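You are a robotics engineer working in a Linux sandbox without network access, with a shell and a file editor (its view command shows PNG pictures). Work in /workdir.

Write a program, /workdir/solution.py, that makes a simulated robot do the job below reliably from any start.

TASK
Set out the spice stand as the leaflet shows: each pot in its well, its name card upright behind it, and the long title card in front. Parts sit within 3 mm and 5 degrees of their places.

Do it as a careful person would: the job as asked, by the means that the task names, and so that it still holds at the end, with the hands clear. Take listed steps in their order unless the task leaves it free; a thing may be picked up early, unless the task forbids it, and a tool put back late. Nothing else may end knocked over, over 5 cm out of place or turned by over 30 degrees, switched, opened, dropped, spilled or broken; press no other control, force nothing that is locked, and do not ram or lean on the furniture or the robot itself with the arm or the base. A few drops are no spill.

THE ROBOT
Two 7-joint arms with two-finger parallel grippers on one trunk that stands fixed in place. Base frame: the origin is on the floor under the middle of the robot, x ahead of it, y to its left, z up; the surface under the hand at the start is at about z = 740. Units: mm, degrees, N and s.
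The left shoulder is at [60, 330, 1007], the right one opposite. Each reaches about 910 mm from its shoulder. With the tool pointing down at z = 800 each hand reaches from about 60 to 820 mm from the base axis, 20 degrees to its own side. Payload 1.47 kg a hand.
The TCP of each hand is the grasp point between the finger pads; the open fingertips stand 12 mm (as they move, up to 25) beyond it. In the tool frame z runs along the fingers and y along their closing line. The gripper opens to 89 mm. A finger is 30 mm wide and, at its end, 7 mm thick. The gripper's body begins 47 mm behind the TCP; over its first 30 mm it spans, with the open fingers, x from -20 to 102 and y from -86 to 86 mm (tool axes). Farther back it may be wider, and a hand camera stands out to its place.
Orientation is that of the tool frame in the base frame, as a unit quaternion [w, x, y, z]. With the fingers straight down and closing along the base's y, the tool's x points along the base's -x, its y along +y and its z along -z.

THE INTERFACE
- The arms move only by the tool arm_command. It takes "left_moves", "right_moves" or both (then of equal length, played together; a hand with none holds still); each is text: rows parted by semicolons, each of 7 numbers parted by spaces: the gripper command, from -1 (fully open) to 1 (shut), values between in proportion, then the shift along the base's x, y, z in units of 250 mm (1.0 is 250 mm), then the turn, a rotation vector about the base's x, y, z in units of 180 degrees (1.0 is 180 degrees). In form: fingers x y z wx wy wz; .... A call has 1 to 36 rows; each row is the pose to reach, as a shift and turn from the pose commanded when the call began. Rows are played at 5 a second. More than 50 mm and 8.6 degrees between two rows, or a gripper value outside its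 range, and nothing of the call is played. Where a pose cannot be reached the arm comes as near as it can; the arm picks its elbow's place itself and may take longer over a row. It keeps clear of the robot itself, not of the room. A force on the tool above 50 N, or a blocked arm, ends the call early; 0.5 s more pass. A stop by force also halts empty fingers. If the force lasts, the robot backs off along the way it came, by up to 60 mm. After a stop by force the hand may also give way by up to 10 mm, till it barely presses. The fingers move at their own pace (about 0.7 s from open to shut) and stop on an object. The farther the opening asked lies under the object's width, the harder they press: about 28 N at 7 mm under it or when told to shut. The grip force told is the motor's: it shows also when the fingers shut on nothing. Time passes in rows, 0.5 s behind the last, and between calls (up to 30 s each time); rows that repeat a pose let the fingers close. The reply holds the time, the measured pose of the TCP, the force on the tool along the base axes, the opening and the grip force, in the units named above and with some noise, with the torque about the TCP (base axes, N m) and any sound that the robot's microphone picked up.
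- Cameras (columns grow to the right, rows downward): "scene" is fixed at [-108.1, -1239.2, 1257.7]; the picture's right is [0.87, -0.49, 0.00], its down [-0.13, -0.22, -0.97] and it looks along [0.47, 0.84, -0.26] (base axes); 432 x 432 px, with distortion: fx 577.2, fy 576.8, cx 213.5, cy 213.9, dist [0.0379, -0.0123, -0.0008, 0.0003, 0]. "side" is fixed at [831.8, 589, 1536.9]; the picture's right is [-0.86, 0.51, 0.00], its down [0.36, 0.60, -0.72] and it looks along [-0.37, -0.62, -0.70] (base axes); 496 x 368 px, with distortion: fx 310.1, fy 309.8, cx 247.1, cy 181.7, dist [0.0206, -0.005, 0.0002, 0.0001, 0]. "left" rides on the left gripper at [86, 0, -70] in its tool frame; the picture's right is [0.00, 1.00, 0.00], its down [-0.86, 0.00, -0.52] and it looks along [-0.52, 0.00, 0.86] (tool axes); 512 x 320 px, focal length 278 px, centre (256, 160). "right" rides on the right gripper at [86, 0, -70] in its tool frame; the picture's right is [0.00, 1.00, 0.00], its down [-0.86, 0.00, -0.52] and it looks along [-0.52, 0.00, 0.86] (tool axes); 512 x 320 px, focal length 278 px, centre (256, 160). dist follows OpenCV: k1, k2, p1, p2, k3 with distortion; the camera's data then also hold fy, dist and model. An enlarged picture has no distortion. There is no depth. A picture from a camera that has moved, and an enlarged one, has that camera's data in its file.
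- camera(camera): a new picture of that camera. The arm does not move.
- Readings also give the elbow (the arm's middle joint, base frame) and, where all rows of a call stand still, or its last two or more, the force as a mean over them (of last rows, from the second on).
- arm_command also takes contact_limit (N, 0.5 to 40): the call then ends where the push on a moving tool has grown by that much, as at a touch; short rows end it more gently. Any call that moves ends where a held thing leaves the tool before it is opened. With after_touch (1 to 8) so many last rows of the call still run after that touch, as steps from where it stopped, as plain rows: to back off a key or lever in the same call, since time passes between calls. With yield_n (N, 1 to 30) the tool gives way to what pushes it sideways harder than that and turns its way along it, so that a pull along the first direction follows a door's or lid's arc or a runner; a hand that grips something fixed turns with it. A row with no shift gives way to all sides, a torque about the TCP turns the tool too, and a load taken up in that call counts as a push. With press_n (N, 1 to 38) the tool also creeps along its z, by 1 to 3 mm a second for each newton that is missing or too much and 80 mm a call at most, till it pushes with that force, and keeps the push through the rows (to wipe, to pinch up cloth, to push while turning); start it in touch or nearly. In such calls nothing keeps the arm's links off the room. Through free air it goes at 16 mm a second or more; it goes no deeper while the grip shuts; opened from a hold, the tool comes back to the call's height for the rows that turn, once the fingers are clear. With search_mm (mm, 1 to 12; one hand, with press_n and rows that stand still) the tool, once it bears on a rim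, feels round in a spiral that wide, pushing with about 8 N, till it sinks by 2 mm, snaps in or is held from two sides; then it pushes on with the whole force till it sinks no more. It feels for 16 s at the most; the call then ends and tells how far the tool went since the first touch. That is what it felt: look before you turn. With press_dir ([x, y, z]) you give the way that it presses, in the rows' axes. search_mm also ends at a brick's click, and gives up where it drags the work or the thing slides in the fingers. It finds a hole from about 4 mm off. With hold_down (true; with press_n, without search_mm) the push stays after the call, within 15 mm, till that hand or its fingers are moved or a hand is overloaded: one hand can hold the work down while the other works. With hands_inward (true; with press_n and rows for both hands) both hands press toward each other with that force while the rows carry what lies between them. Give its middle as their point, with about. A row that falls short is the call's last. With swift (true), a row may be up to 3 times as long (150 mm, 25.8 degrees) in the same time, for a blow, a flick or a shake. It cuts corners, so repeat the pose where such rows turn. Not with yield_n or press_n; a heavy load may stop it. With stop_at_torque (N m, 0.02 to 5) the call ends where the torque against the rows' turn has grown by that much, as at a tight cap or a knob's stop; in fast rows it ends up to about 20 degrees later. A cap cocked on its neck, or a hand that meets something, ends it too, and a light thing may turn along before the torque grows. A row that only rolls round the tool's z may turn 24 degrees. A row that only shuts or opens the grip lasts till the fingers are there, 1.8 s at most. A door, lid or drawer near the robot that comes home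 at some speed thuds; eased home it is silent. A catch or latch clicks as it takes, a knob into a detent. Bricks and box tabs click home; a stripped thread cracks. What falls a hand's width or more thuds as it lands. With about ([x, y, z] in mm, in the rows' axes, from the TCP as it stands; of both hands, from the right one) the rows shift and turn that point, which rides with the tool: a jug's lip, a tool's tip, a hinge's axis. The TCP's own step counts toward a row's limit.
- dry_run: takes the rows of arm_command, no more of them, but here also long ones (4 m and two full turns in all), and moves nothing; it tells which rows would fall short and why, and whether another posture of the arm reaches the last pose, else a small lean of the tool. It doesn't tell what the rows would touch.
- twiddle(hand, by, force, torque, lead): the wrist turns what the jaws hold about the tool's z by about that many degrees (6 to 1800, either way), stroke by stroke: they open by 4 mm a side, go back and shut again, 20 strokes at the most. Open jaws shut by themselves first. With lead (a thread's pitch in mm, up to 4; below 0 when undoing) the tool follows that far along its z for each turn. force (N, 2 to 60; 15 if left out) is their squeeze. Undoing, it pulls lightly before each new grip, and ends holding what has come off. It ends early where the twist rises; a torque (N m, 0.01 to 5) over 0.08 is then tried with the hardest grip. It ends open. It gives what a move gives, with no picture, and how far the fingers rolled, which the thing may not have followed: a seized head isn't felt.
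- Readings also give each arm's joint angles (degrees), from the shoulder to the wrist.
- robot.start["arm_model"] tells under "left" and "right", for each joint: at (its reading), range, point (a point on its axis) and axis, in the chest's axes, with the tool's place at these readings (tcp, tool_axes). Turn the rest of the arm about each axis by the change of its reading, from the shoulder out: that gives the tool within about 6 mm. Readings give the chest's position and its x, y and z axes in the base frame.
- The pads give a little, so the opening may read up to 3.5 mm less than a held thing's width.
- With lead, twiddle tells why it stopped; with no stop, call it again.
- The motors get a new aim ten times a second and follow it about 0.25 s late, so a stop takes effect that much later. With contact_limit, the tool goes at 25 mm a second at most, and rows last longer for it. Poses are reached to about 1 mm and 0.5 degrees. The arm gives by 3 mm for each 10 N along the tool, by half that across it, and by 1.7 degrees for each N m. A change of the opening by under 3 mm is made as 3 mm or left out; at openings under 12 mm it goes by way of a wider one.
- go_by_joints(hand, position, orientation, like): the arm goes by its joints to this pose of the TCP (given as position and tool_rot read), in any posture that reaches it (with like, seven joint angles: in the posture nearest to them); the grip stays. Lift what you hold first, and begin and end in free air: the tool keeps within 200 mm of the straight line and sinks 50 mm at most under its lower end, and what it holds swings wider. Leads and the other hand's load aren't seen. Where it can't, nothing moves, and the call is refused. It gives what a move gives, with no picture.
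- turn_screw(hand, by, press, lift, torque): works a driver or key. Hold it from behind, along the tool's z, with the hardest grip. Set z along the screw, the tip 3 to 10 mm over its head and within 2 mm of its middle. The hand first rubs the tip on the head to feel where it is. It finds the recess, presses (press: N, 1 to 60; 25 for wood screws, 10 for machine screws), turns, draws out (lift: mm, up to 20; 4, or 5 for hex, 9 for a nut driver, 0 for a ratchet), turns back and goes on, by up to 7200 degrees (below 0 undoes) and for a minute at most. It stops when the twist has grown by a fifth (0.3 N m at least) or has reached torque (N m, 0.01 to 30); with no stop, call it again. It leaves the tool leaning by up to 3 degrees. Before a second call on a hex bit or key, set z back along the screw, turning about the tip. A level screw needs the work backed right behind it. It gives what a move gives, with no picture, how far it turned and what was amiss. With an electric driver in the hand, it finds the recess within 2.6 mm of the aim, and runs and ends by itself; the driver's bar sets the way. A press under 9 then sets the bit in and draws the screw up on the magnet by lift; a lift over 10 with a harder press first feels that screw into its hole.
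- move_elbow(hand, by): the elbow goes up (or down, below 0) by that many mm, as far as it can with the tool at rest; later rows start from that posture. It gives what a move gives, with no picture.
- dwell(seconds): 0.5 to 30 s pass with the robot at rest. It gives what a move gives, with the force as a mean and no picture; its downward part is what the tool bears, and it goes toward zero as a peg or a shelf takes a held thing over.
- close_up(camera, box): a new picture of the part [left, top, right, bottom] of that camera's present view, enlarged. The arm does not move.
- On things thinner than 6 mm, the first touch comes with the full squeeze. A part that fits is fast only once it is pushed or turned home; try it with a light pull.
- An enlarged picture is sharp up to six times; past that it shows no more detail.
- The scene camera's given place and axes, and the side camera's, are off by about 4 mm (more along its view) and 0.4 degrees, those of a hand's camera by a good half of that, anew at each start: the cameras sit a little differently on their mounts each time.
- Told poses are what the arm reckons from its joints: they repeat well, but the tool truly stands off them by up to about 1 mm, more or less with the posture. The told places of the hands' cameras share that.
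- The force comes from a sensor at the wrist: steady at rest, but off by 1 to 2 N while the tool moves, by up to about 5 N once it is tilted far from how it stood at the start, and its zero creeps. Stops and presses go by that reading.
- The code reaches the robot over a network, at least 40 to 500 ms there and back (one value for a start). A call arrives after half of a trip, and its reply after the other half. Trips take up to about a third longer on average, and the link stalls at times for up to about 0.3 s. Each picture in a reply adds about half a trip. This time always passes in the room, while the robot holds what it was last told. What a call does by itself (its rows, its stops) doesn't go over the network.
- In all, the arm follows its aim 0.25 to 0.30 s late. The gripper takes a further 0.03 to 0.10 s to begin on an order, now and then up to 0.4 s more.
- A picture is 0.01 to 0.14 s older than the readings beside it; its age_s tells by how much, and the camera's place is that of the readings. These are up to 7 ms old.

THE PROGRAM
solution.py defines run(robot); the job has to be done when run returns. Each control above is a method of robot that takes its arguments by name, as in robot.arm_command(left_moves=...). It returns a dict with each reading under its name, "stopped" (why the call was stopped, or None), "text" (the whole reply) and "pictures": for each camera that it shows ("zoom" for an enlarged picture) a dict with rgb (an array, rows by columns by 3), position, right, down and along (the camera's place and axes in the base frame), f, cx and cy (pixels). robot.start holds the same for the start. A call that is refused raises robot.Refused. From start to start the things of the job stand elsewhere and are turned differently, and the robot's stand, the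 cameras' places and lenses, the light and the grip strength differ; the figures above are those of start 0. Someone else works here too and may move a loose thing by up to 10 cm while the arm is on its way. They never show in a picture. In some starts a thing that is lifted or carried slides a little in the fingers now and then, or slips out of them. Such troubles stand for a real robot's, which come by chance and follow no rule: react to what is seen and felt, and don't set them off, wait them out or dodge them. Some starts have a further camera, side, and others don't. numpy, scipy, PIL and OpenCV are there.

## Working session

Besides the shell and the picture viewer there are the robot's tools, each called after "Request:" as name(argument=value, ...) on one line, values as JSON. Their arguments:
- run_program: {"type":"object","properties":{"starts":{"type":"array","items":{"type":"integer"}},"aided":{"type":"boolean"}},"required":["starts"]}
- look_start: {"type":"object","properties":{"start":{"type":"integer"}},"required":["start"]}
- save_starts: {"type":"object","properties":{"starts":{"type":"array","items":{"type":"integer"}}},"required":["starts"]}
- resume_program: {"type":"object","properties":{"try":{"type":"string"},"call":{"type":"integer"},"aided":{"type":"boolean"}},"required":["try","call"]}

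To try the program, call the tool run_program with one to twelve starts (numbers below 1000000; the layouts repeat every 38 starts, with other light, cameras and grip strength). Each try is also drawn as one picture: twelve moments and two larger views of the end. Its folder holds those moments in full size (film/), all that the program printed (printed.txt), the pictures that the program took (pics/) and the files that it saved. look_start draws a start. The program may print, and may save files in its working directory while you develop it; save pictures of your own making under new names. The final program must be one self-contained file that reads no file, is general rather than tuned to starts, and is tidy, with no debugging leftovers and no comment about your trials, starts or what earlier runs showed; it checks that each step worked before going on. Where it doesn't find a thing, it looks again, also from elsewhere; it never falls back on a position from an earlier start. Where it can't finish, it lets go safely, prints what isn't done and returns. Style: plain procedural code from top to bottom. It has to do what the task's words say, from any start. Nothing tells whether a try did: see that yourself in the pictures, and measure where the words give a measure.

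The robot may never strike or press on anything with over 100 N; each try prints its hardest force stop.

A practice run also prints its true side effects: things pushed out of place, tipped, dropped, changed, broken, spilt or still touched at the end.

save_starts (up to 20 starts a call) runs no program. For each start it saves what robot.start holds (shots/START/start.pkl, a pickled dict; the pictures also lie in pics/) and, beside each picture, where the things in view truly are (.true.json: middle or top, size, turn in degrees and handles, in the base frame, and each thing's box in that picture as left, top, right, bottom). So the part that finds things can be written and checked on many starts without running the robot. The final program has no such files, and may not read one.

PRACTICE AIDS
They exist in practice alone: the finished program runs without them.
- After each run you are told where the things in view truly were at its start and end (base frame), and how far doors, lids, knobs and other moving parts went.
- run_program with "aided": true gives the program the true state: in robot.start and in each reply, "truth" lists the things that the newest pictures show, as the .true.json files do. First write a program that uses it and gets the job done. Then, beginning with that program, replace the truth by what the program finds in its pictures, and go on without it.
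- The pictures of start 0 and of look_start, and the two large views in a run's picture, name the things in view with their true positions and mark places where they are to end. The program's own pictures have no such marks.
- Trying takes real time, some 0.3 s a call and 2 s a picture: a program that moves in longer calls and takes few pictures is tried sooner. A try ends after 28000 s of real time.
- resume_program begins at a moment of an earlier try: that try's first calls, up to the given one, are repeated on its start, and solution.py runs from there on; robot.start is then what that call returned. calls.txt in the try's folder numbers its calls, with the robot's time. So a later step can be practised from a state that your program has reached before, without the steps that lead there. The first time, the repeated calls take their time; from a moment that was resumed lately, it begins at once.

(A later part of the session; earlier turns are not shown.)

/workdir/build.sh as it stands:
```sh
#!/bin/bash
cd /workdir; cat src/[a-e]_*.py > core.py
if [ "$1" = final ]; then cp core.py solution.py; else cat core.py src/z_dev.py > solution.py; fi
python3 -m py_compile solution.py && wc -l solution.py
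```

```bash
cd /workdir && sed -n 1,400p src/e_work.py
```

```text
# ----------------------------------------------------------------- planning

HOVER = DEPTH + SAG + 3  # how far above its seat a part is measured
LEEWAY = 38  # how far from its place the stand may be left
OPEN_SIDE = -700  # where the table's front edge is clear of the robot's own stand
AWKWARD = 250  # the cost from which a grip will not do


def in_seat(name, pose):
    """Whether a part at this pose is down in its place."""
    return norm((pose - POSE["stand"] @ SEAT[name])[:3, 3]) < 3 and abs(pose[2, 0]) < np.sin(np.radians(3))


def seated(name):
    return CARRIER.get(name) == "stand" and in_seat(name, POSE[name])


def approach_opening(name):
    return 60 if name in POTS else 14


def holding_places(name):
    """Where along its length a card can be held."""
    return (0, -37, 37) if name == "title card" else (0,)


def grips(name):
    """The hand's possible poses in a part's frame, each with a cost."""
    if name in POTS:
        return [(at(z=POT_HEIGHT - 8, ry=-tilt) @ DOWN @ at(z=-12), abs(tilt - 5) / 4) for tilt in (0, 5, 10, 15)]
    length, height = CARD_SIZE[name]
    choices = []
    for x, flip, tilt in itertools.product(holding_places(name), (0, 180), range(-40, 41, 5)):
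        overlap = 0.5 - 15 * np.sin(np.radians(abs(tilt))) if length > 100 else 13
        grip = at(x, 0, height - overlap, rz=flip) @ at(ry=tilt) @ DOWN @ at(z=-12)
        choices.append((grip, (tilt / 12) ** 2 * (5 if length > 100 else 1) + abs(x) / 10))
    return choices


def pose_cost(name, pose, lift, obstacles=None):
    """A cost for the hand's pose at a part: for strain on the arm and, with obstacles, for lack of room."""
    hand = hand_for(name)
    total = strain(hand, pose) + strain(hand, raised(pose, lift))
    total += abs(roll(hand, pose) - (70 if hand == "left" else 270)) / 40
    if obstacles and total < 300:
        gap = clearance(placed(pose, HAND_SKIN[approach_opening(name)]), obstacles)
        total += max(0, 6 - gap) ** 2 / 2 + 30 * max(0, 0.5 - gap)
    return total


def plan_seat(name, stand, grip, obstacles=None):
    """The cheapest way to seat a part held by this grip: the cost, and its seat in the stand's frame."""
    seats = [SEAT[name] @ at(rz=turn) for turn in (range(0, 360, 10) if name in POTS else [0])]
    options = [(pose_cost(name, stand @ seat @ grip, HOVER, obstacles), seat) for seat in seats]
    return min(options, key=lambda option: option[0])


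def plan_take(name, stand, obstacles=None):
    """The cheapest way to take a part so that it can be seated.

    Returns the cost, how the part turns from upright as it is gripped, and the hand's pose in its frame then.
    """
    if name in POTS:
        turns = [(at(rz=turn), 0) for turn in range(0, 360, 10)]
    else:
        turns = [(at(rx=lean), 6 * lean ** 2) for lean in (0, -1, 1, -2, 2)]
    upright, options = stood_up(POSE[name]), []
    for grip, price in grips(name):
        price += plan_seat(name, stand, grip, obstacles)[0]
        options += [(price + extra + pose_cost(name, upright @ turn @ grip, DEPTH, obstacles), turn, grip)
                    for turn, extra in turns]
    return min(options, key=lambda option: option[0])


def near_face():
    """The stand's side that faces the robot: a pose on it, with x pointing at the stand's weight."""
    faces = [POSE["stand"] @ at(y=15, rz=turn) @ at(x=-depth)
             for turn, depth in ((0, 111), (90, 111), (180, 111), (270, 81))]
    return max(faces, key=lambda face: face[0, 0])


def plan_pull():
    """How far to draw the stand toward the robot so that all its places are in easy reach."""
    stand, inward = POSE["stand"], -near_face()[:3, 0]
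    points, obstacles = placed(stand, skin(BOXES["stand"])), things("stand")
    waiting, options = [name for name in STEPS if name not in LOST and not seated(name)], []
    for distance in (0, 20, LEEWAY + 2, 60, 75, 90, 105, 120):
        shifts = [distance * at(rz=turn)[:3, :3] @ inward for turn in (0, -6, 6, -12, 12)]
        rooms = [min(clearance(points + k * shift, obstacles) for k in (0.25, 0.5, 0.75, 1)) for shift in shifts]
        shift, gap = max(zip(shifts, rooms), key=lambda option: min(option[1], 6))
        cost = sum(plan_take(name, at(*shift) @ stand)[0] for name in waiting)
        options.append((cost + (distance > 0) * (15 + distance / 3 + 10 * max(0, 3 - gap))
                        + 30 * (distance > LEEWAY + 2), shift))
    return min(options, key=lambda option: option[0])[1]


def watch_pose(name):
    """Where the left hand sees a card's slot nearly face on, clear of the right arm."""
    seat = POSE["stand"] @ SEAT[name]
    target = placed(seat, (0, 0, HOVER))
    arm = np.linspace(SHOULDER["right"][:2], target[:2], 40)
    options = []
    for side, turn in itertools.product((90, -90), range(-45, 46, 5)):
        bearing = heading(seat[:, 0]) + side + turn
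        if not -115 < (bearing + 180) % 360 - 180 < 0:
            continue
        pose = viewpoint("left", target, bearing, 56, 310)
        room = norm(arm - placed(pose, (0, 0, -247))[:2], axis=1).min()
        options.append((strain("left", pose) + abs(turn) / 2 + max(0, 200 - room) / 2, pose))
    return min(options, key=lambda option: option[0])[1]


def cheapest(hand, name, opening, choices):
    """Of these priced poses of a hand at a pot, the cost and the pose of the one with most ease and room."""
    obstacles, options = things(name) + [TABLE_TOP], []
    for price, pose in choices:
        cost = price + strain(hand, pose) + strain(hand, raised(pose, 40)) + 20 * (1 + pose[2, 2])
        cost += max(0, slack(hand, pose) - 230) / 4
        gap = -20
        if pose[2, 2] < -0.49 and cost < 500:
            gap = min(clearance(placed(backed(pose, by), HAND_SKIN[opening]), obstacles) for by in (0, 35))
        options.append((cost + max(0, 5 - gap) ** 2 + 40 * max(0, 1 - gap), pose))
    return min(options, key=lambda option: option[0])


def free_spot(hand, name):
    """A clear place on the table near a pot, in easy reach of this hand and the left one."""
    obstacles, options = things(name), []
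    for x, y in itertools.product(range(340, 700, 30), range(-90, 421, 30)):
        spot = at(x, POSE["stand"][1, 3] + y, TABLE)
        reach = max(abs(norm((spot[:3, 3] - SHOULDER[arm])[:2]) - 550) for arm in (hand, "left"))
        room = min(70, clearance(spot[:3, 3], obstacles))
        options.append((reach / 3 + norm((spot - POSE[name])[:2, 3]) / 30 - room, spot))
    return min(options, key=lambda option: option[0])[1]


def plan_put_down(hand, name, spot, grip, opening):
    """The cost and the hand's pose to put a pot down as near upright as can be; grip is taken from its middle."""
    choices = []
    for angle, price in ((0, 0), (15, 4), (30, 10), (90, 70), (120, 85)):
        for lean, turn in itertools.product({angle, -angle}, range(0, 360, 30)):
            height = np.abs(at(ry=lean)[2, :3]) @ (POT_RADIUS, 0, POT_HEIGHT / 2)
            choices.append((price, spot @ at(rz=turn) @ at(z=height, ry=lean) @ grip))
    return cheapest(hand, name, opening, choices)


def plan_righting(hand, name, pose, opening):
    """The cost and the hand's poses to take a pot at this pose, and to put it down on the free table."""
    by_wall = [at(ry=angle) @ DOWN @ at(z=-15) for angle in range(0, 360, 15)]
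    by_ends = [at(ry=90) @ DOWN @ at(z=-15, rz=flip) for flip in (90, -90)]
    spot, options = free_spot(hand, name), []
    for grip in by_wall + by_ends:
        choices = [(0, pose @ MIDDLE[name] @ at(rz=spin) @ grip) for spin in range(0, 360, 15)]
        cost, taking = cheapest(hand, name, opening, choices)
        extra, putting = plan_put_down(hand, name, spot, grip, opening)
        options.append((cost + extra, taking, putting))
    return min(options, key=lambda option: option[0])


def straddle(x, y, z, bearing, opening):
    """The hand's pose with its fingertips on either side of a point, along this bearing."""
    return at(x, y, z, rz=bearing - 90) @ DOWN @ at(z=-fingertip(opening))


def stroke_cost(start, end):
    return strain("right", start) + strain("right", end) + abs(roll("right", start) - roll("right", end)) / 10


def straddles(name):
    """The openings and poses with which the fingers stand loosely on either side of a lying card."""
    card, obstacles = placed(POSE[name], skin(BOXES[name])), things(name)
    level_side = min(POSE[name][:3, 0], POSE[name][:3, 2], key=lambda side: abs(side[2]))
    lowest = card[:, 2].min() + 1 if card[:, 2].min() > TABLE + 6 else TABLE
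    for bearing, aside in itertools.product(heading(level_side) + np.arange(0, 360, 90), holding_places(name)):
        x, y, z = centre_of(name, POSE[name] @ at(aside))
        opening = np.ptp(card @ at(rz=bearing)[:3, 0]) + 6
        points = skin(hand_boxes(opening))
        for height in np.arange(lowest, max(z, lowest + 1), 3):
            pose = straddle(x, y, height, bearing, opening)
            if opening < 80 and clearance(placed(raised(pose, 2), points), obstacles) > 0:
                yield opening, pose
                break


def on_table(pose, opening):
    return pose[2, 3] - fingertip(opening) < TABLE + 1


def plan_slide(name, target):
    """A stroke that turns a lying card and slides it off what it lies on, or over the table toward the target.

    Returns the opening, and the hand's poses at the start, after the turn and at the end.
    """
    neighbours = block((420, 1200), (-1200, POSE["rack"][1, 3] - 185), (0, TABLE + 9))  # other people's things
    obstacles, options = things(name) + [neighbours], []
    for opening, start in straddles(name):
        card = placed(inv(start) @ POSE[name], skin(BOXES[name]))
        points = np.vstack([skin(hand_boxes(opening), 15), card]) - (0, 0, 3)
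        least = min(0, clearance(placed(start, points), obstacles) - 1)
        aimed = (heading(placed(inv(start), target)) + 180) % 180 - 90
        for turn, sense in itertools.product((aimed, 0, -5, 5, -10, 10, -18, 18, -30, 30, -45, 45), (1, -1)):
            turned = start @ at(rz=turn)
            gap = min(clearance(placed(start @ at(rz=k * turn), points), obstacles) for k in (0.25, 0.5, 0.75, 1))
            for length in range(8, 320, 8):
                end = turned @ at(y=sense * length)
                gap = min(gap, clearance(placed(end, points), obstacles))
                if gap < least or end[0, 3] < target[0] - 10:
                    break
                is_off = clearance(placed(end, card) * (1, 1, 0) + (0, 0, TABLE + 2), things(name)) > 2
                ahead = [(x, end[1, 3], TABLE + 1) for x in np.arange(end[0, 3], target[0] - 30, -15)]
                cost = norm(end[:2, 3] - target[:2]) + 3 * (28 - gaps(ahead, obstacles)).clip(0).sum()
                cost += stroke_cost(start, end) + 400 * (not is_off) + norm(card.mean(0)[:2])
                options.append((cost, opening, start, turned, end))
                if is_off and not on_table(start, opening):
                    break
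    if not options:
        raise Trouble("there is no room to slide the %s" % name)
    return min(options, key=lambda option: option[0])[1:]


def overhang(name):
    """How far a card is to jut out over the table's edge: enough to grip, too little to tip."""
    return 0.37 * CARD_SIZE[name][1]


def plan_last_slide(name):
    """The stroke that turns a card's top toward the robot and slides it out over the table's edge."""
    (x, y, _), height = centre_of(name, POSE[name]), CARD_SIZE[name][1]
    opening, options = height + 6, []
    for flip in (0, 180):
        start = straddle(x, y, TABLE, heading(POSE[name][:, 2]) + flip, opening)
        turned = straddle(x, y, TABLE, 180 + flip, opening)
        end = at(ROBOT["edge"] - overhang(name) + height - opening / 2 - x) @ turned
        options.append((stroke_cost(start, end), opening, start, turned, end))
    return min(options, key=lambda option: option[0])[1:]


def seating_cost(name, grip):
    return plan_seat(name, POSE["stand"], grip, things(name))[0]


def plan_face_grip(name):
    """The card's pose and the hand's to take a fallen card by its faces from any side; None without room.

    Both faces carry the same print, so the card may count as turned round.
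    """
    table = [block((ROBOT.get("edge", 0), 1200), (-1200, 900), (0, TABLE)),
             block((0, 1200), (OPEN_SIDE + 200, 900), (0, TABLE))]
    obstacles, options = things(name) + table, []
    for x, bearing, flip, bite in itertools.product(holding_places(name), range(0, 360, 10), (0, 180), (11, 16, 22)):
        aim = MIDDLE[name] @ at(x, ry=bearing) @ DOWN @ at(rz=flip)
        edge = placed(inv(aim), EDGES[name][:, :3])
        grip = aim @ at(z=edge[np.abs(edge[:, 0]) < 3, 2].min() + bite - fingertip(0))
        pose = POSE[name] @ grip
        if pose[2, 2] > 0.1 or strain("right", pose) > AWKWARD:
            continue
        way_in = [pose] + [raised(backed(pose, 38), by) for by in (0, 30, 60)]
        gap = min(clearance(placed(step, HAND_SKIN[14]), obstacles) for step in way_in)
        cost = strain("right", pose) + max(0, 5 - gap) ** 2 + 22 - bite + 10 * pose[2, 2] + abs(x) / 10
        for face, price in ((at(), 0), (at(rz=180), 15)) if gap > 1.5 else ():
            seating = min(AWKWARD, seating_cost(name, face @ grip))
            options.append((cost + price + seating, POSE[name] @ face, pose))
    return min(options, key=lambda option: option[0])[1:] if options else None


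def plan_lay_down(name):
    """The hand's pose that leans the card it holds on the open table."""
    card, options = placed(inv(tool("right")) @ POSE[name], skin(BOXES[name])), []
    for bearing, side in itertools.product(range(0, 360, 20), (45, -45)):
        pose = at(rz=bearing) @ at(rx=side) @ DOWN
        points = placed(pose, card)
        pose = at(*(360, OPEN_SIDE + 60) - points.mean(0)[:2], TABLE - points[:, 2].min()) @ pose
        options.append((strain("right", pose) + abs(roll("right", pose) - 180) / 10 - 20 * pose[0, 2], pose))
    return min(options, key=lambda option: option[0])[1]


# ----------------------------------------------------------------- the work

def lower(hand, goal, step=3, limit=4):
    """Go down by feel; returns how far above the goal the hand came to rest."""
    move(hand, goal, step=step, still=2, limit=limit)
    return tool(hand)[2, 3] - goal[2, 3]


def rise(hand, by):
    move(hand, eased(hand, raised(AIM[hand], by)), step=15, still=3)


def stand_view(hand):
    """A new view of the stand, in which it has been measured again."""
    view = take_view(hand)
    if not follow(view, "stand"):
        raise Trouble("the stand is not where it was")
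    return view


def draw_stand_near():
    """Take the stand by the wall between two empty wells and draw it within easy reach."""
    filled = [SEAT[name][:2, 3] for name in load("stand") if name in POTS]
    walls = [(x, y, z) for _, y, z in WELLS[::3] for x in (-37, 37)
             if all(norm(well - (x, y)) > 40 for well in filled)]
    hands = [hand for hand in SHOULDER if not load(hand)]
    shift, options = plan_pull(), []
    if not walls or not shift.any():
        return
    for hand, (x, y, z), flip, tilt in itertools.product(hands, walls, (90, 270), (0, 6, 12)):
        grip = at(x, y, z - 9 + tilt / 4, rz=flip) @ at(ry=-tilt) @ DOWN @ at(z=-fingertip(42))
        pose = POSE["stand"] @ grip
        gap = clearance(placed(pose, skin(hand_boxes(42)[-3:])), things())
        cost = strain(hand, pose) + strain(hand, at(*shift) @ pose)
        options.append((cost + tilt / 2 + z / 5 + max(0, 10 - gap) ** 2, hand, grip))
    _, hand, grip = min(options, key=lambda option: option[0])
    park(other(hand))
    travel(hand, eased(hand, raised(POSE["stand"] @ grip, 60)), 44)
    stand_view(hand)
    goal = at(*shift) @ POSE["stand"]
    if lower(hand, POSE["stand"] @ grip) < 3:
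        set_fingers(hand, 20)
        if width(hand) > 24:
            before = tool(hand)
            move(hand, goal @ grip, step=5, still=3, limit=25)
            note("stand", at(*(tool(hand) - before)[:2, 3]) @ POSE["stand"])
        set_fingers(hand, 44)
    rise(hand, 60)
    stand_view(hand)
    if norm((POSE["stand"] - goal)[:2, 3]) > 15:
        raise Trouble("the stand did not come along")


def push_stand_back():
    """Ease the stand back toward where it was drawn from, with two fingertips on its near face."""
    way, face = (ROBOT["home"] - POSE["stand"])[:3, 3], near_face()
    if norm(way) < LEEWAY + 6 or way @ face[:3, 0] < norm(way) / 2:
        return
    shift = at(*way * (1 - (LEEWAY - 8) / norm(way)))
    pose = face @ at(z=12, ry=-16) @ DOWN @ at(15, 0, -fingertip(75))
    hand = min(SHOULDER, key=lambda hand: strain(hand, pose) + strain(hand, shift @ pose))
    grip, away = inv(POSE["stand"]) @ pose, at(*-18 * face[:3, 0])
    park(other(hand))
    travel(hand, raised(away @ pose, 110), 75)
    stand_view(hand)
    before = POSE["stand"]
    move(hand, raised(away @ before @ grip, 50), step=20, still=0)
    if lower(hand, away @ before @ grip, 5) < 3:
        move(hand, at(*-8 * face[:3, 0]) @ before @ grip, step=3, still=0, limit=25)
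        move(hand, shift @ before @ grip, step=1, still=3, limit=25)
        note("stand", at(*(tool(hand) - before @ grip)[:2, 3]) @ before)
    move(hand, away @ AIM[hand], step=3, still=0)
    rise(hand, 110)
    stand_view(hand)
    if norm((ROBOT["home"] - POSE["stand"])[:3, 3]) > LEEWAY + 6:
        raise Trouble("the stand did not slide back")


def look_again(name):
    """Find a part anew, with all that stands about it."""
    if name in CARDS:
        next(rack_views(POSE["rack"][:2, 3]))
    elif name in find_pots(POSE[name][:2, 3]):
        lose(name)
        raise Trouble("the %s was not found" % name)


def still_there(view, name):
    """Look at a part from above before taking it; returns whether all is where it was."""
    before = dict(POSE)
    if name in CARDS:
        seen = follow(view, CARRIER[name])
    else:
        found = spot_pots(view, POSE[name], [pot for pot in POTS if pot not in CARRIER], 120)
        POSE.update(found)
        seen = name in found
    if not seen:
        look_again(name)
    elif name in CARDS:
        slot = stood_up(POSE[name])
        pose, quality = fit_in_slot(view, name, slot)
        POSE[name] = pose if quality > SURE and leans(pose) else slot
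    return seen and all(norm((POSE[thing] - pose)[:3, 3]) < 6 for thing, pose in before.items())


def grasp(hand, name, pose, aside=(0, 0, 0)):
    """Go down to a part, grip it and lift it a little; returns whether the hand has it.

    The hand comes down aside of the pose where a card leans, and stands it up before gripping.
    """
    opening, entry = OPENING[hand], at(*aside) @ pose
    move(hand, eased(hand, backed(entry, 38)), step=15, still=0)
    lower(hand, entry, 5, 6)
    if norm((tool(hand) - entry)[:3, 3]) > 3.5:
        return False
    if norm(aside) > 1:
        move(hand, pose, step=2, still=3, limit=6)
    set_fingers(hand, 30 if name in POTS else 0)
    if not holds(hand, name) or width(hand) > opening - 9:
        set_fingers(hand, opening)
        return False
    POSE[name] = tool(hand) @ inv(pose) @ POSE[name]
```

```bash
cd /workdir && sed -n 400,800p src/e_work.py; cat src/z_dev.py
```

```text
    POSE[name] = tool(hand) @ inv(pose) @ POSE[name]
    CARRIER[name] = hand
    move(hand, raised(AIM[hand], DEPTH + 2), step=6)
    return True


def let_go(name):
    hand = CARRIER.pop(name)
    set_fingers(hand, width(hand) + (14 if name in POTS else 10.5))


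def back_off(hand):
    move(hand, eased(hand, backed(AIM[hand], 45)), step=10, still=0)
    rise(hand, 50)


def put_down(hand, name, pose=None):
    """Lower a held part by feel onto the free table, and let it go."""
    if name in CARDS:
        pose = plan_lay_down(name)
    elif pose is None:
        grip = inv(POSE[name] @ MIDDLE[name]) @ tool(hand)
        grip = at(rz=90 - heading(grip[:, 1])) @ grip
        pose = plan_put_down(hand, name, free_spot(hand, name), grip, 60)[1]
    travel(hand, eased(hand, raised(pose, HOVER)))
    lower(hand, raised(pose, -6))
    let_go(name)
    lose(name)
    back_off(hand)


def post_other_hand(name):
    """The hand that does not set this part goes out of the way or, for a card, to where it can watch."""
    if name in POTS:
        park("right")
    else:
        travel("left", watch_pose(name), FULLY_OPEN)


def take(name):
    """Pick a part up."""
    hand = hand_for(name)
    for _ in range(4):
        post_other_hand(name)
        _, turn, grip = plan_take(name, POSE["stand"], things(name))
        travel(hand, eased(hand, raised(stood_up(POSE[name]) @ turn @ grip, 70)), approach_opening(name))
        if still_there(take_view(hand), name):
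            seen, POSE[name] = POSE[name], stood_up(POSE[name]) @ turn
            if grasp(hand, name, POSE[name] @ grip, ((seen - stood_up(seen)) @ grip)[:3, 3]):
                return
            POSE[name] = seen
            rise(hand, 70)
            look_again(name)
    lose(name)
    raise Trouble("the %s could not be taken" % name)


def watch(name):
    """A close view of a card and the stand, from the left hand, tied to the stand's known pose."""
    view = take_view("left", placed(POSE["stand"] @ SEAT[name], (0, 0, HOVER)), 250)
    guesses = [POSE["stand"]] + sweep(view, POSE["stand"], EDGES["stand"], 8, [0])
    pose, quality = best_fit(view, "stand", guesses, (3, 3, 1.5, 0.15, 0.15, 0.4))
    if quality < SURE:
        raise Trouble("the stand is not where it was")
    view["pose"] = POSE["stand"] @ inv(pose) @ view["pose"]
    return view


def measure_held(name):
    """Measure the stand, and how the part lies in the fingers; returns whether it can be seated so."""
    hand = hand_for(name)
    view = stand_view(hand)
    if name in POTS:
        guess = POSE[name] @ at(rz=heading((inv(POSE[name]) @ tool(hand))[:, 1]) - 90)
        spreads = (5, 0.7, 5, 0.5, 6, 0)
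        pose, quality = fit(view, name, guess, spreads, 4)
        if quality < 0.8:
            slid = [guess @ at(x, 0, z + 30, ry=turn) @ at(z=-30)
                    for x in (-7, 0, 7) for z in (-12, -6, 0, 6, 12) for turn in range(-42, 43, 14)]
            pose, quality = best_fit(view, name, [pose] + slid, spreads)
        pose = pose @ inv(guess) @ POSE[name]
    else:
        pose, quality = fit_askew(watch(name), name, POSE[name])
    if quality < 0.45:
        return False
    POSE[name] = pose
    return name in CARDS or -pose[:3, 2] @ tool(hand)[:3, 2] > np.cos(np.radians(30))


def seating(name, seat, lift):
    """The hand's pose that brings the part it holds this far above its seat."""
    return raised(POSE["stand"] @ seat, lift) @ inv(POSE[name]) @ tool(hand_for(name))


def steady_card(hand, pose):
    """Stand a card on its edge: the fingers close in without gripping it, and open again."""
    move(hand, pose, opening=4.2, still=7)
    set_fingers(hand, 13)


def seat_part(name):
    """Bring the held part over its place, set it in and let go."""
    hand = hand_for(name)
    post_other_hand(name)
    _, seat = plan_seat(name, POSE["stand"], inv(POSE[name]) @ tool(hand), things(name))
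    travel(hand, eased(hand, seating(name, seat, HOVER)))
    for _ in range(6):
        expected = seating(name, seat, 0)
        if not measure_held(name):
            break
        change = parts(inv(expected) @ seating(name, seat, 0))
        if norm(change[:3]) > 6 or norm(change[3:]) > 4:
            travel(hand, eased(hand, seating(name, seat, HOVER)))
            continue
        move(hand, seating(name, seat, DEPTH + 6), step=8)
        goal = seating(name, seat, 0.3)
        short = lower(hand, goal, 2.5)
        if 3 < short < DEPTH - 4:
            short = lower(hand, goal, 1.5, 7)
        if short < 5:
            resting = tool(hand)
            let_go(name)
            POSE[name], CARRIER[name] = POSE["stand"] @ seat, "stand"
            if name in CARDS:
                steady_card(hand, resting)
            move(hand, raised(AIM[hand], 28), step=10, still=0)
            rise(hand, 40)
            return
        move(hand, eased(hand, raised(AIM[hand], HOVER - short)), step=8, still=3)
    if name in POTS:
        put_down(hand, name)
    raise Trouble("the %s could not be seated as it lay in the fingers" % name)


def how_it_sits(view, name):
    """What a view from above shows of a part in its place: "right", "leaning" or "unseen"."""
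    pose, quality = (fit_in_well if name in POTS else fit_in_slot)(view, name, POSE["stand"] @ SEAT[name])
    if quality < 0.5 or not in_seat(name, pose):
        return "unseen"
    POSE[name] = pose
    return "leaning" if name in CARDS and leans(pose) else "right"


def straighten(name):
    """Reach over the top of a card that leans in its slot, and stand it up."""
    seat, height = POSE["stand"] @ SEAT[name], CARD_SIZE[name][1]
    overlap, opening = (13, 14) if name == "title card" else (7, 20)
    foot = seat @ at(y=0.8 * np.sign(parts(inv(seat) @ POSE[name])[3]))
    points, places, options = skin(hand_boxes(opening)), (-37, 37) if name == "title card" else (0,), []
    for hand, x, flip, tilt in itertools.product(SHOULDER, places, (0, 180), range(-50, 51, 10)):
        pose = foot @ at(x, 0, height - overlap + 15 * np.sin(np.radians(abs(tilt))), rz=flip) @ at(ry=tilt)
        pose = pose @ DOWN @ at(z=-fingertip(opening))
        gap = clearance(placed(pose, points), things(name))
        cost = strain(hand, pose) + strain(hand, raised(pose, 20))
        options.append((cost + (tilt / 12) ** 2 + max(0, 3 - gap) ** 2 + 8 * (hand == "left"), hand, pose))
    _, hand, pose = min(options, key=lambda option: option[0])
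    park(other(hand))
    travel(hand, eased(hand, raised(pose, 40)), opening)
    pose = inv(POSE["stand"]) @ pose
    stand_view(hand)
    pose = POSE["stand"] @ pose
    move(hand, raised(pose, overlap + 4), step=10, still=0)
    if lower(hand, pose, 3, 3) < 3:
        steady_card(hand, pose)
    move(hand, raised(AIM[hand], 18), step=10, still=0)
    rise(hand, 35)


def look_at_stand(target, distance, turn=0, slant=27):
    """A slanting view of a point of the stand, across its slots."""
    stand, options = POSE["stand"], []
    for hand, side in itertools.product(SHOULDER, (90, -90)):
        pose = viewpoint(hand, placed(stand, target), heading(stand[:, 0]) + side + turn, slant, distance)
        cost = strain(hand, pose) + norm((pose - tool(hand))[:3, 3]) / 40 + max(0, slack(hand, pose) - 330)
        options.append((cost + 100 * bool(load(hand)), hand, pose))
    _, hand, pose = min(options, key=lambda option: option[0])
    park(other(hand))
    travel(hand, pose, FULLY_OPEN)
    return stand_view(hand)


def check_part(name, just_set):
    """Look closely at a part in its place and mend what is amiss; returns whether it sat right."""
    state = how_it_sits(stand_view(hand_for(name)), name) if just_set else "unseen"
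    for distance, turn, slant in ((220, 20, 27), (220, -35, 27), (250, 0, 45)):
        if state == "unseen":
            state = how_it_sits(look_at_stand(placed(SEAT[name], (0, 0, 35)), distance, turn, slant), name)
    if state == "leaning":
        straighten(name)
    if state == "unseen":
        lose(name)
    return state == "right"


def right_pot(name):
    """Pick a fallen pot up and put it on the free table: upright if there is room to, else as it lies."""
    centre, options = centre_of(name, POSE[name]), []
    hand = nearer_hand(centre)
    for price, pose, opening in ((0, POSE[name], 60), (150, at(*centre) @ inv(MIDDLE[name]), 70)):
        cost, taking, putting = plan_righting(hand, name, pose, opening)
        options.append((price + cost, taking, putting, opening))
    cost, taking, putting, opening = min(options, key=lambda option: option[0])
    if cost > 800:
        raise Trouble("the %s lies out of reach" % name)
    park(other(hand))
    travel(hand, eased(hand, backed(taking, 55)), opening)
    if grasp(hand, name, taking):
        put_down(hand, name, putting)
    else:
        back_off(hand)


def recover_pot(name):
    """Find a pot that has gone missing, and bring it to where it can be taken again."""
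    for _ in range(6):
        if name in CARRIER:
            withdraw(CARRIER[name])
        lose(name)
        pose = POSE[name] = find_fallen(name)
        upright = pose[2, 2] > 0.99
        if upright and norm((pose - POSE["stand"] @ SEAT[name])[:3, 3]) < 5:
            POSE[name], CARRIER[name] = POSE["stand"] @ SEAT[name], "stand"
            return
        if upright and abs(pose[2, 3] - floor_under(pose)) < 5:
            POSE[name] = at(*pose[:2, 3], floor_under(pose))
            return
        right_pot(name)
    raise Trouble("the %s could not be stood up" % name)


def feel_table_edge():
    """Find the table's front edge with the side of the fingers."""
    pose = straddle(130, OPEN_SIDE, TABLE - 10, 90, 14)
    park("left")
    travel("right", raised(pose, 60), 14)
    touched = lower("right", pose, 5) < 3 and move("right", at(250) @ pose, step=2.5, limit=3)
    edge = tool("right")[0, 3] + 15
    move("right", at(-10, 0, 5) @ AIM["right"], step=5, still=0)
    rise("right", 70)
    if not touched:
        raise Trouble("the table's edge was not felt")
    ROBOT["edge"] = edge


def slide_card(name, opening, start, turned, end):
    """Slide a lying card along between the fingers, which stand loosely about it and do not squeeze it."""
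    park("left")
    travel("right", eased("right", raised(start, 50)), opening)
    short = max(-1, lower("right", raised(start, -4), 4, 3) - 4)
    if short < 4:
        if on_table(start, opening):
            move("right", raised(turned, short), raised(end, short), step=12, still=2, press=4)
        else:
            move("right", *(raised(pose, short + 1) for pose in (start, turned, end)), step=5, still=2, limit=3)
        POSE[name] = tool("right") @ inv(raised(start, short)) @ POSE[name]
    lose(name)
    rise("right", 70)


def take_by_faces(name, pose):
    """Pick a fallen card up; returns whether the hand has it so that it can be seated."""
    park("left")
    travel("right", eased("right", raised(backed(pose, 38), 40)), 14)
    if not grasp("right", name, pose):
        move("right", backed(pose, 38), raised(backed(pose, 38), 60), step=10)
        lose(name)
    elif seating_cost(name, inv(POSE[name]) @ tool("right")) >= AWKWARD:
        put_down("right", name)
    park("right")
    return name in CARRIER


def recover_card(name):
    """Find a card that has gone missing and take it; one that lies flat is slid over the table's edge for that."""
    look_again(name)
    for _ in range(14):
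        pose = find_fallen(name)
        pose = POSE[name] = pose if pose[:3, 0] @ LOST[name][:3, 0] > 0 else pose @ at(rz=180)
        for carrier, slot in free_slots(name):
            if norm((pose - slot)[:3, 3]) < 4 and pose[2, 2] > 0.98 and abs(pose[2, 0]) < 0.05:
                POSE[name], CARRIER[name] = slot, carrier
                return
        grip = plan_face_grip(name)
        if grip:
            POSE[name], pose = grip
            if take_by_faces(name, pose):
                return
            continue
        if "edge" not in ROBOT:
            feel_table_edge()
        turning_place = np.array([ROBOT["edge"] + 100, OPEN_SIDE, TABLE])
        if norm(centre_of(name, pose) - turning_place + (40, 0, 0)) < 75:
            slide_card(name, *plan_last_slide(name))
        else:
            slide_card(name, *plan_slide(name, turning_place))
    raise Trouble("the %s could not be picked up" % name)


def set_part(name):
    """Get a part into its place from wherever it is; returns whether there was anything to do."""
    for attempt in range(5):
        if name in LOST:
            (recover_pot if name in POTS else recover_card)(name)
            LOST.pop(name, None)
        to_set = not seated(name)
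        if to_set:
            if name not in load(hand_for(name)):
                take(name)
            seat_part(name)
        if check_part(name, to_set):
            return to_set or attempt > 0
    raise Trouble("the %s does not sit right" % name)


def inspect():
    """Look the whole stand over; returns the parts that are not seen to sit right."""
    view = look_at_stand((0, 0, 60), 300)
    return [name for name in STEPS if how_it_sits(view, name) != "right"]


def regroup():
    """After any trouble: lift the hands clear, and find the stand again."""
    for hand in ("right", "left"):
        park(hand)
    if "stand" in POSE:
        find_stand("right" if load("left") else "left", POSE["stand"][:2, 3])


def persist(step, *arguments):
    """Do a step; after trouble, regroup and try again."""
    for attempt in range(5):
        try:
            if attempt:
                regroup()
                if step is set_part:
                    draw_stand_near()
            return step(*arguments)
        except (Trouble, ROBOT["robot"].Refused) as trouble:
            print("Trouble: %s." % trouble)
    raise Trouble("the trouble does not go away")


def survey():
    """Find the stand, the pots and the cards."""
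    for hand in SHOULDER:
        park(hand)
    calibrate("left", (650, 20))
    x, y = POSE["stand"][:2, 3]
    if find_pots((x, y + 245)):
        raise Trouble("the pots were not all found")
    calibrate("right", (x, y))
    find_cards((x, y - 270))


def finish():
    """Put the stand back and look it over, till there is nothing left to mend."""
    for _ in range(4):
        persist(push_stand_back)
        if not any([persist(set_part, name) for name in persist(inspect)]):
            return
    raise Trouble("the parts do not stay right")


def withdraw(hand):
    """Put down what a hand still holds, and take the hand out of the way."""
    for name in load(hand):
        put_down(hand, name)
    park(hand)


def run(robot):
    ROBOT.update(robot=robot, readings=robot.start)
    for hand in SHOULDER:
        AIM[hand], OPENING[hand], MOUNT[hand] = tool(hand), FULLY_OPEN, at()
    try:
        persist(survey)
        persist(draw_stand_near)
        for name in STEPS:
            persist(set_part, name)
        finish()
        print("The spice stand is set out.")
    except Trouble as trouble:
        print("Not finished: %s." % trouble)
        print("Not in place:", ", ".join(name for name in STEPS if not seated(name)) or "nothing")
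    for hand in ("right", "left"):
        try:
            withdraw(hand)
        except (Trouble, robot.Refused) as trouble:
            print("The %s hand is not clear: %s." % (hand, trouble))


# ======== development only
import pickle as _pk, time as _tm, traceback as _tb
np.set_printoptions(precision=2, suppress=True, linewidth=200)
_D = {"n": 0, "truth": {}}
def _wrap(fname, after=None, before=None):
    f = globals()[fname]
    def g(*a, **k):
        if before: before(*a, **k)
        r = f(*a, **k)
        if after: after(r, *a, **k)
        return r
    globals()[fname] = g
def _clock(): return "%6.1f" % ROBOT["readings"].get("clock", 0)
def _mv(r, hand, *goals, **k):
    R = ROBOT["readings"]; e = parts(inv(goals[-1]) @ tool(hand)) if goals else np.zeros(6)
    print(_clock(), "  mv", hand[0], tool(hand)[:3, 3].round(), "e", e[:3].round(1), round(norm(e[3:]), 1), "sl %d roll %d w %.1f" % (slack(hand, tool(hand)), roll(hand, tool(hand)), width(hand)),
          "F", np.round(R[hand + "_wrist_force"], 0), "j", np.round(R[hand + "_joint angles"][:3]).astype(int), R["stopped"] or "", "SOUND " + R["text"][-200:] if "thud" in R["text"] or "click" in R["text"] else "")
_wrap("move", _mv)
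_wrap("park", lambda r, h: print(_clock(), "  park", h, tool(h)[:3, 3].round(), np.round(ROBOT["readings"][h + "_joint angles"]), ROBOT["readings"]["stopped"] or ""))
_make = make_view
def make_view(picture, hand, hands):
    v = _make(picture, hand, hands); _D["n"] += 1; v["n"] = _D["n"]
    d = {k: picture[k] for k in ("position", "right", "down", "along", "f", "cx", "cy")}
    d["png"] = cv2.imencode(".png", np.array(picture["rgb"])[:, :, ::-1])[1]
    _pk.dump(dict(picture=d, hand=hand, hands=hands, POSE=dict(POSE), MOUNT=dict(MOUNT), CARRIER=dict(CARRIER), tools={h: tool(h) for h in SHOULDER}), open("v%03d.pkl" % v["n"], "wb"))
    return v
def _bf(r, view, name, *a, **k):
  import sys
  if a[1][0] != 12 and sys._getframe(2).f_code.co_name != "fit_in_well" and sys._getframe(3).f_code.co_name != "find_cards" or name == "rack": print(_clock(), "  fit v%d" % view["n"], name, parts(r[0]).round(1), "q %.2f" % r[1])
_wrap("best_fit", _bf)
def _f(r, view, name, guess, *a, **k):
    import sys
    if sys._getframe(2).f_code.co_name in ("still_there", "measure_held", "fit_in_well", "take"):
        print(_clock(), "  fit v%d" % view["n"], name, "d", parts(inv(guess) @ r[0]).round(1), "q %.2f" % r[1])
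_wrap("fit", _f)
_wrap("calibrate", lambda r, h, *a: print(_clock(), "MOUNT", h, parts(MOUNT[h])))
_wrap("plan_pull", lambda r: print(_clock(), "PULL", r))
_wrap("find_pots", lambda r, *a: print(_clock(), "POTS missing", r, {n[:4]: POSE[n][:3, 3].round().tolist() for n in POTS if n in POSE}, "pot board" in POSE))
_wrap("set_part", None, lambda n, *a: print(_clock(), "PART", n))
def _tr(name):
    t = ROBOT["readings"].get("truth", []); t = t["things"] if isinstance(t, dict) else t
    name = {"title card": "long title card"}.get(name, name.replace(" card", " name card"))
    return next(("TRUE tilt %s" % x["tilt"] for x in t if x["name"] == name), "")
_wrap("how_it_sits", lambda r, v, n: print(_clock(), "SITS v%d" % v["n"], n, r, parts(inv(POSE["stand"] @ SEAT[n]) @ POSE[n]).round(1) if n in POSE else "", _tr(n)))
_wrap("inspect", lambda r: print(_clock(), "INSPECT", r))
_wrap("straighten", None, lambda n: print(_clock(), "STRAIGHTEN", n))
_wrap("regroup", None, lambda: print(_clock(), "REGROUP", ROBOT["readings"]["stopped"], "lost", {k: v[:3, 3].round() for k, v in LOST.items()}, ROBOT["readings"]["text"].split("right_elbow")[1].split("chest position")[0][25:].replace("\n", " ")))
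def _tt(name):
    t = ROBOT["readings"].get("truth", []); t = t["things"] if isinstance(t, dict) else t
    name = {"title card": "long title card"}.get(name, name.replace(" card", " name card"))
    return next(("TRUE %s %s" % (x["centre"], x["tilt"]) for x in t if x["name"] == name), "")
def _pt(P, n): return "%s tilt %d top %d" % ((P @ MIDDLE[n])[:3, 3].round(), np.degrees(np.arccos(P[2, 2].clip(-1, 1))), heading(P[:, 2]))
for _f in ("fit_tumbled", "fit_strewn"): _wrap(_f, lambda r, v, n, *c: print(_clock(), "TUMBLED v%d" % v["n"], n, _pt(r[0], n), "q %.2f" % r[1], colour_doubt(v, n, r[0]) < ALIKE, _tt(n)))
_wrap("plan_righting", lambda r, h, n, p, o: print(_clock(), "RIGHTING", h, o, "cost %d" % r[0], "take", r[1][:3, 3].round(), r[1][:3, 2], "put", r[2][:3, 3].round(), r[2][:3, 2]))
_mh = measure_held
def measure_held(name, *a):
    b = POSE[name]; r = _mh(name, *a); print(_clock(), "HELD", name, parts(inv(b) @ POSE[name])); return r
_wrap("lower", lambda r, *a, **k: print(_clock(), "  lower short %.1f" % r))
def _verdict():
    t = {}
    for c in ("scene", "right", "left"):
        r = ROBOT["robot"].camera(camera=c).get("truth")
        if r is None: return ""
        t.update({x["name"]: x for x in (r["things"] if isinstance(r, dict) else r)})
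    t = {**_D["truth"], **t}
    if "spice stand" not in t: return "no stand"
    S = at(*t["spice stand"]["centre"][:2], 740, rz=t["spice stand"]["yaw"]); bad = []; worst = 0
    for n in STEPS:
        x = t.get({"title card": "long title card"}.get(n, n.replace(" card", " name card")))
        if not x: bad.append(n + "?"); continue
        e = placed(inv(S @ SEAT[n]), x["centre"]) - (0, 0, 19 if n in POTS else CARD_SIZE[n][1] / 2); worst = max(worst, norm(e))
        if norm(e) > 3 or x["tilt"] > 2: bad.append("%s %s tilt %s" % (n, e.round(), x["tilt"]))
    return "VERDICT %s worst %.1f" % (bad or "ok", worst)
_arm = {}
def _keep(r, hand, *a):
    ROBOT["robot"]; t = ROBOT["readings"].get("truth")
    if t is not None: _D["truth"].update({x["name"]: x for x in (t["things"] if isinstance(t, dict) else t)})
_wrap("move", lambda r, hand, *a, **k: _keep(r, hand))
_wrap("park", lambda r, hand: _keep(r, hand))
_run = run
def run(robot):
    import sys, io
    out = sys.stdout; log = open("log.txt", "w"); sys.stdout = log; t = _tm.time()
    try:
        _run(robot)
    except Exception:
        _tb.print_exc(file=log); print("EXC", _tb.format_exc().splitlines()[-1], file=log)
    finally:
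        sys.stdout = out; log.close()
    L = open("log.txt").read().splitlines()
    print("real %.0f s" % (_tm.time() - t), [l.split("INSPECT")[1] for l in L if "INSPECT" in l], "straighten", sum("STRAIGHTEN" in l for l in L), [l[:90] for l in L if l.startswith(("Trouble", "Not", "EXC", "The"))], _verdict())

_wrap("plan_slide", lambda r, n, t: print(_clock(), "SLIDE", n, "op %d" % r[0], r[1][:3, 3].round(), "turn %d" % parts(inv(r[1]) @ r[2])[5], "to", r[3][:3, 3].round()))
_wrap("plan_last_slide", lambda r, n: print(_clock(), "LASTSLIDE", n, r[1][:3, 3].round(), "turn %d" % parts(inv(r[1]) @ r[2])[5], "to", r[3][:3, 3].round()))
_wrap("feel_table_edge", lambda r: print(_clock(), "EDGE", ROBOT["edge"]))
_wrap("plan_face_grip", lambda r, n: r and print(_clock(), "FACEGRIP", r[1][:3, 3].round(), r[1][:3, 2], r[1][:3, 0], "in card", (inv(r[0]) @ r[1])[:3, 3].round(), (inv(r[0]) @ r[1])[:3, 2], "seat %d" % seating_cost(n, inv(r[0]) @ r[1])))
_wrap("put_down", None, lambda h, n, *a: print(_clock(), "PUTDOWN", n))
_wrap("recover_card", lambda r, n: print(_clock(), "RECOVERED", n, CARRIER.get(n)))
_T0 = _tm.time()
class _Late(Exception): pass
def _dog(*a, **k):
    if _tm.time() - _T0 > 1800: raise _Late("watchdog")
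_wrap("take_view", None, _dog)
```

```bash
cd /workdir && ./build.sh && (echo; echo 'POOL = CARDS; NDROP = 2; FAR = 0.0'; cat hook_drop.py) >> solution.py && python3 -m py_compile solution.py
```

```text
1910 solution.py
```

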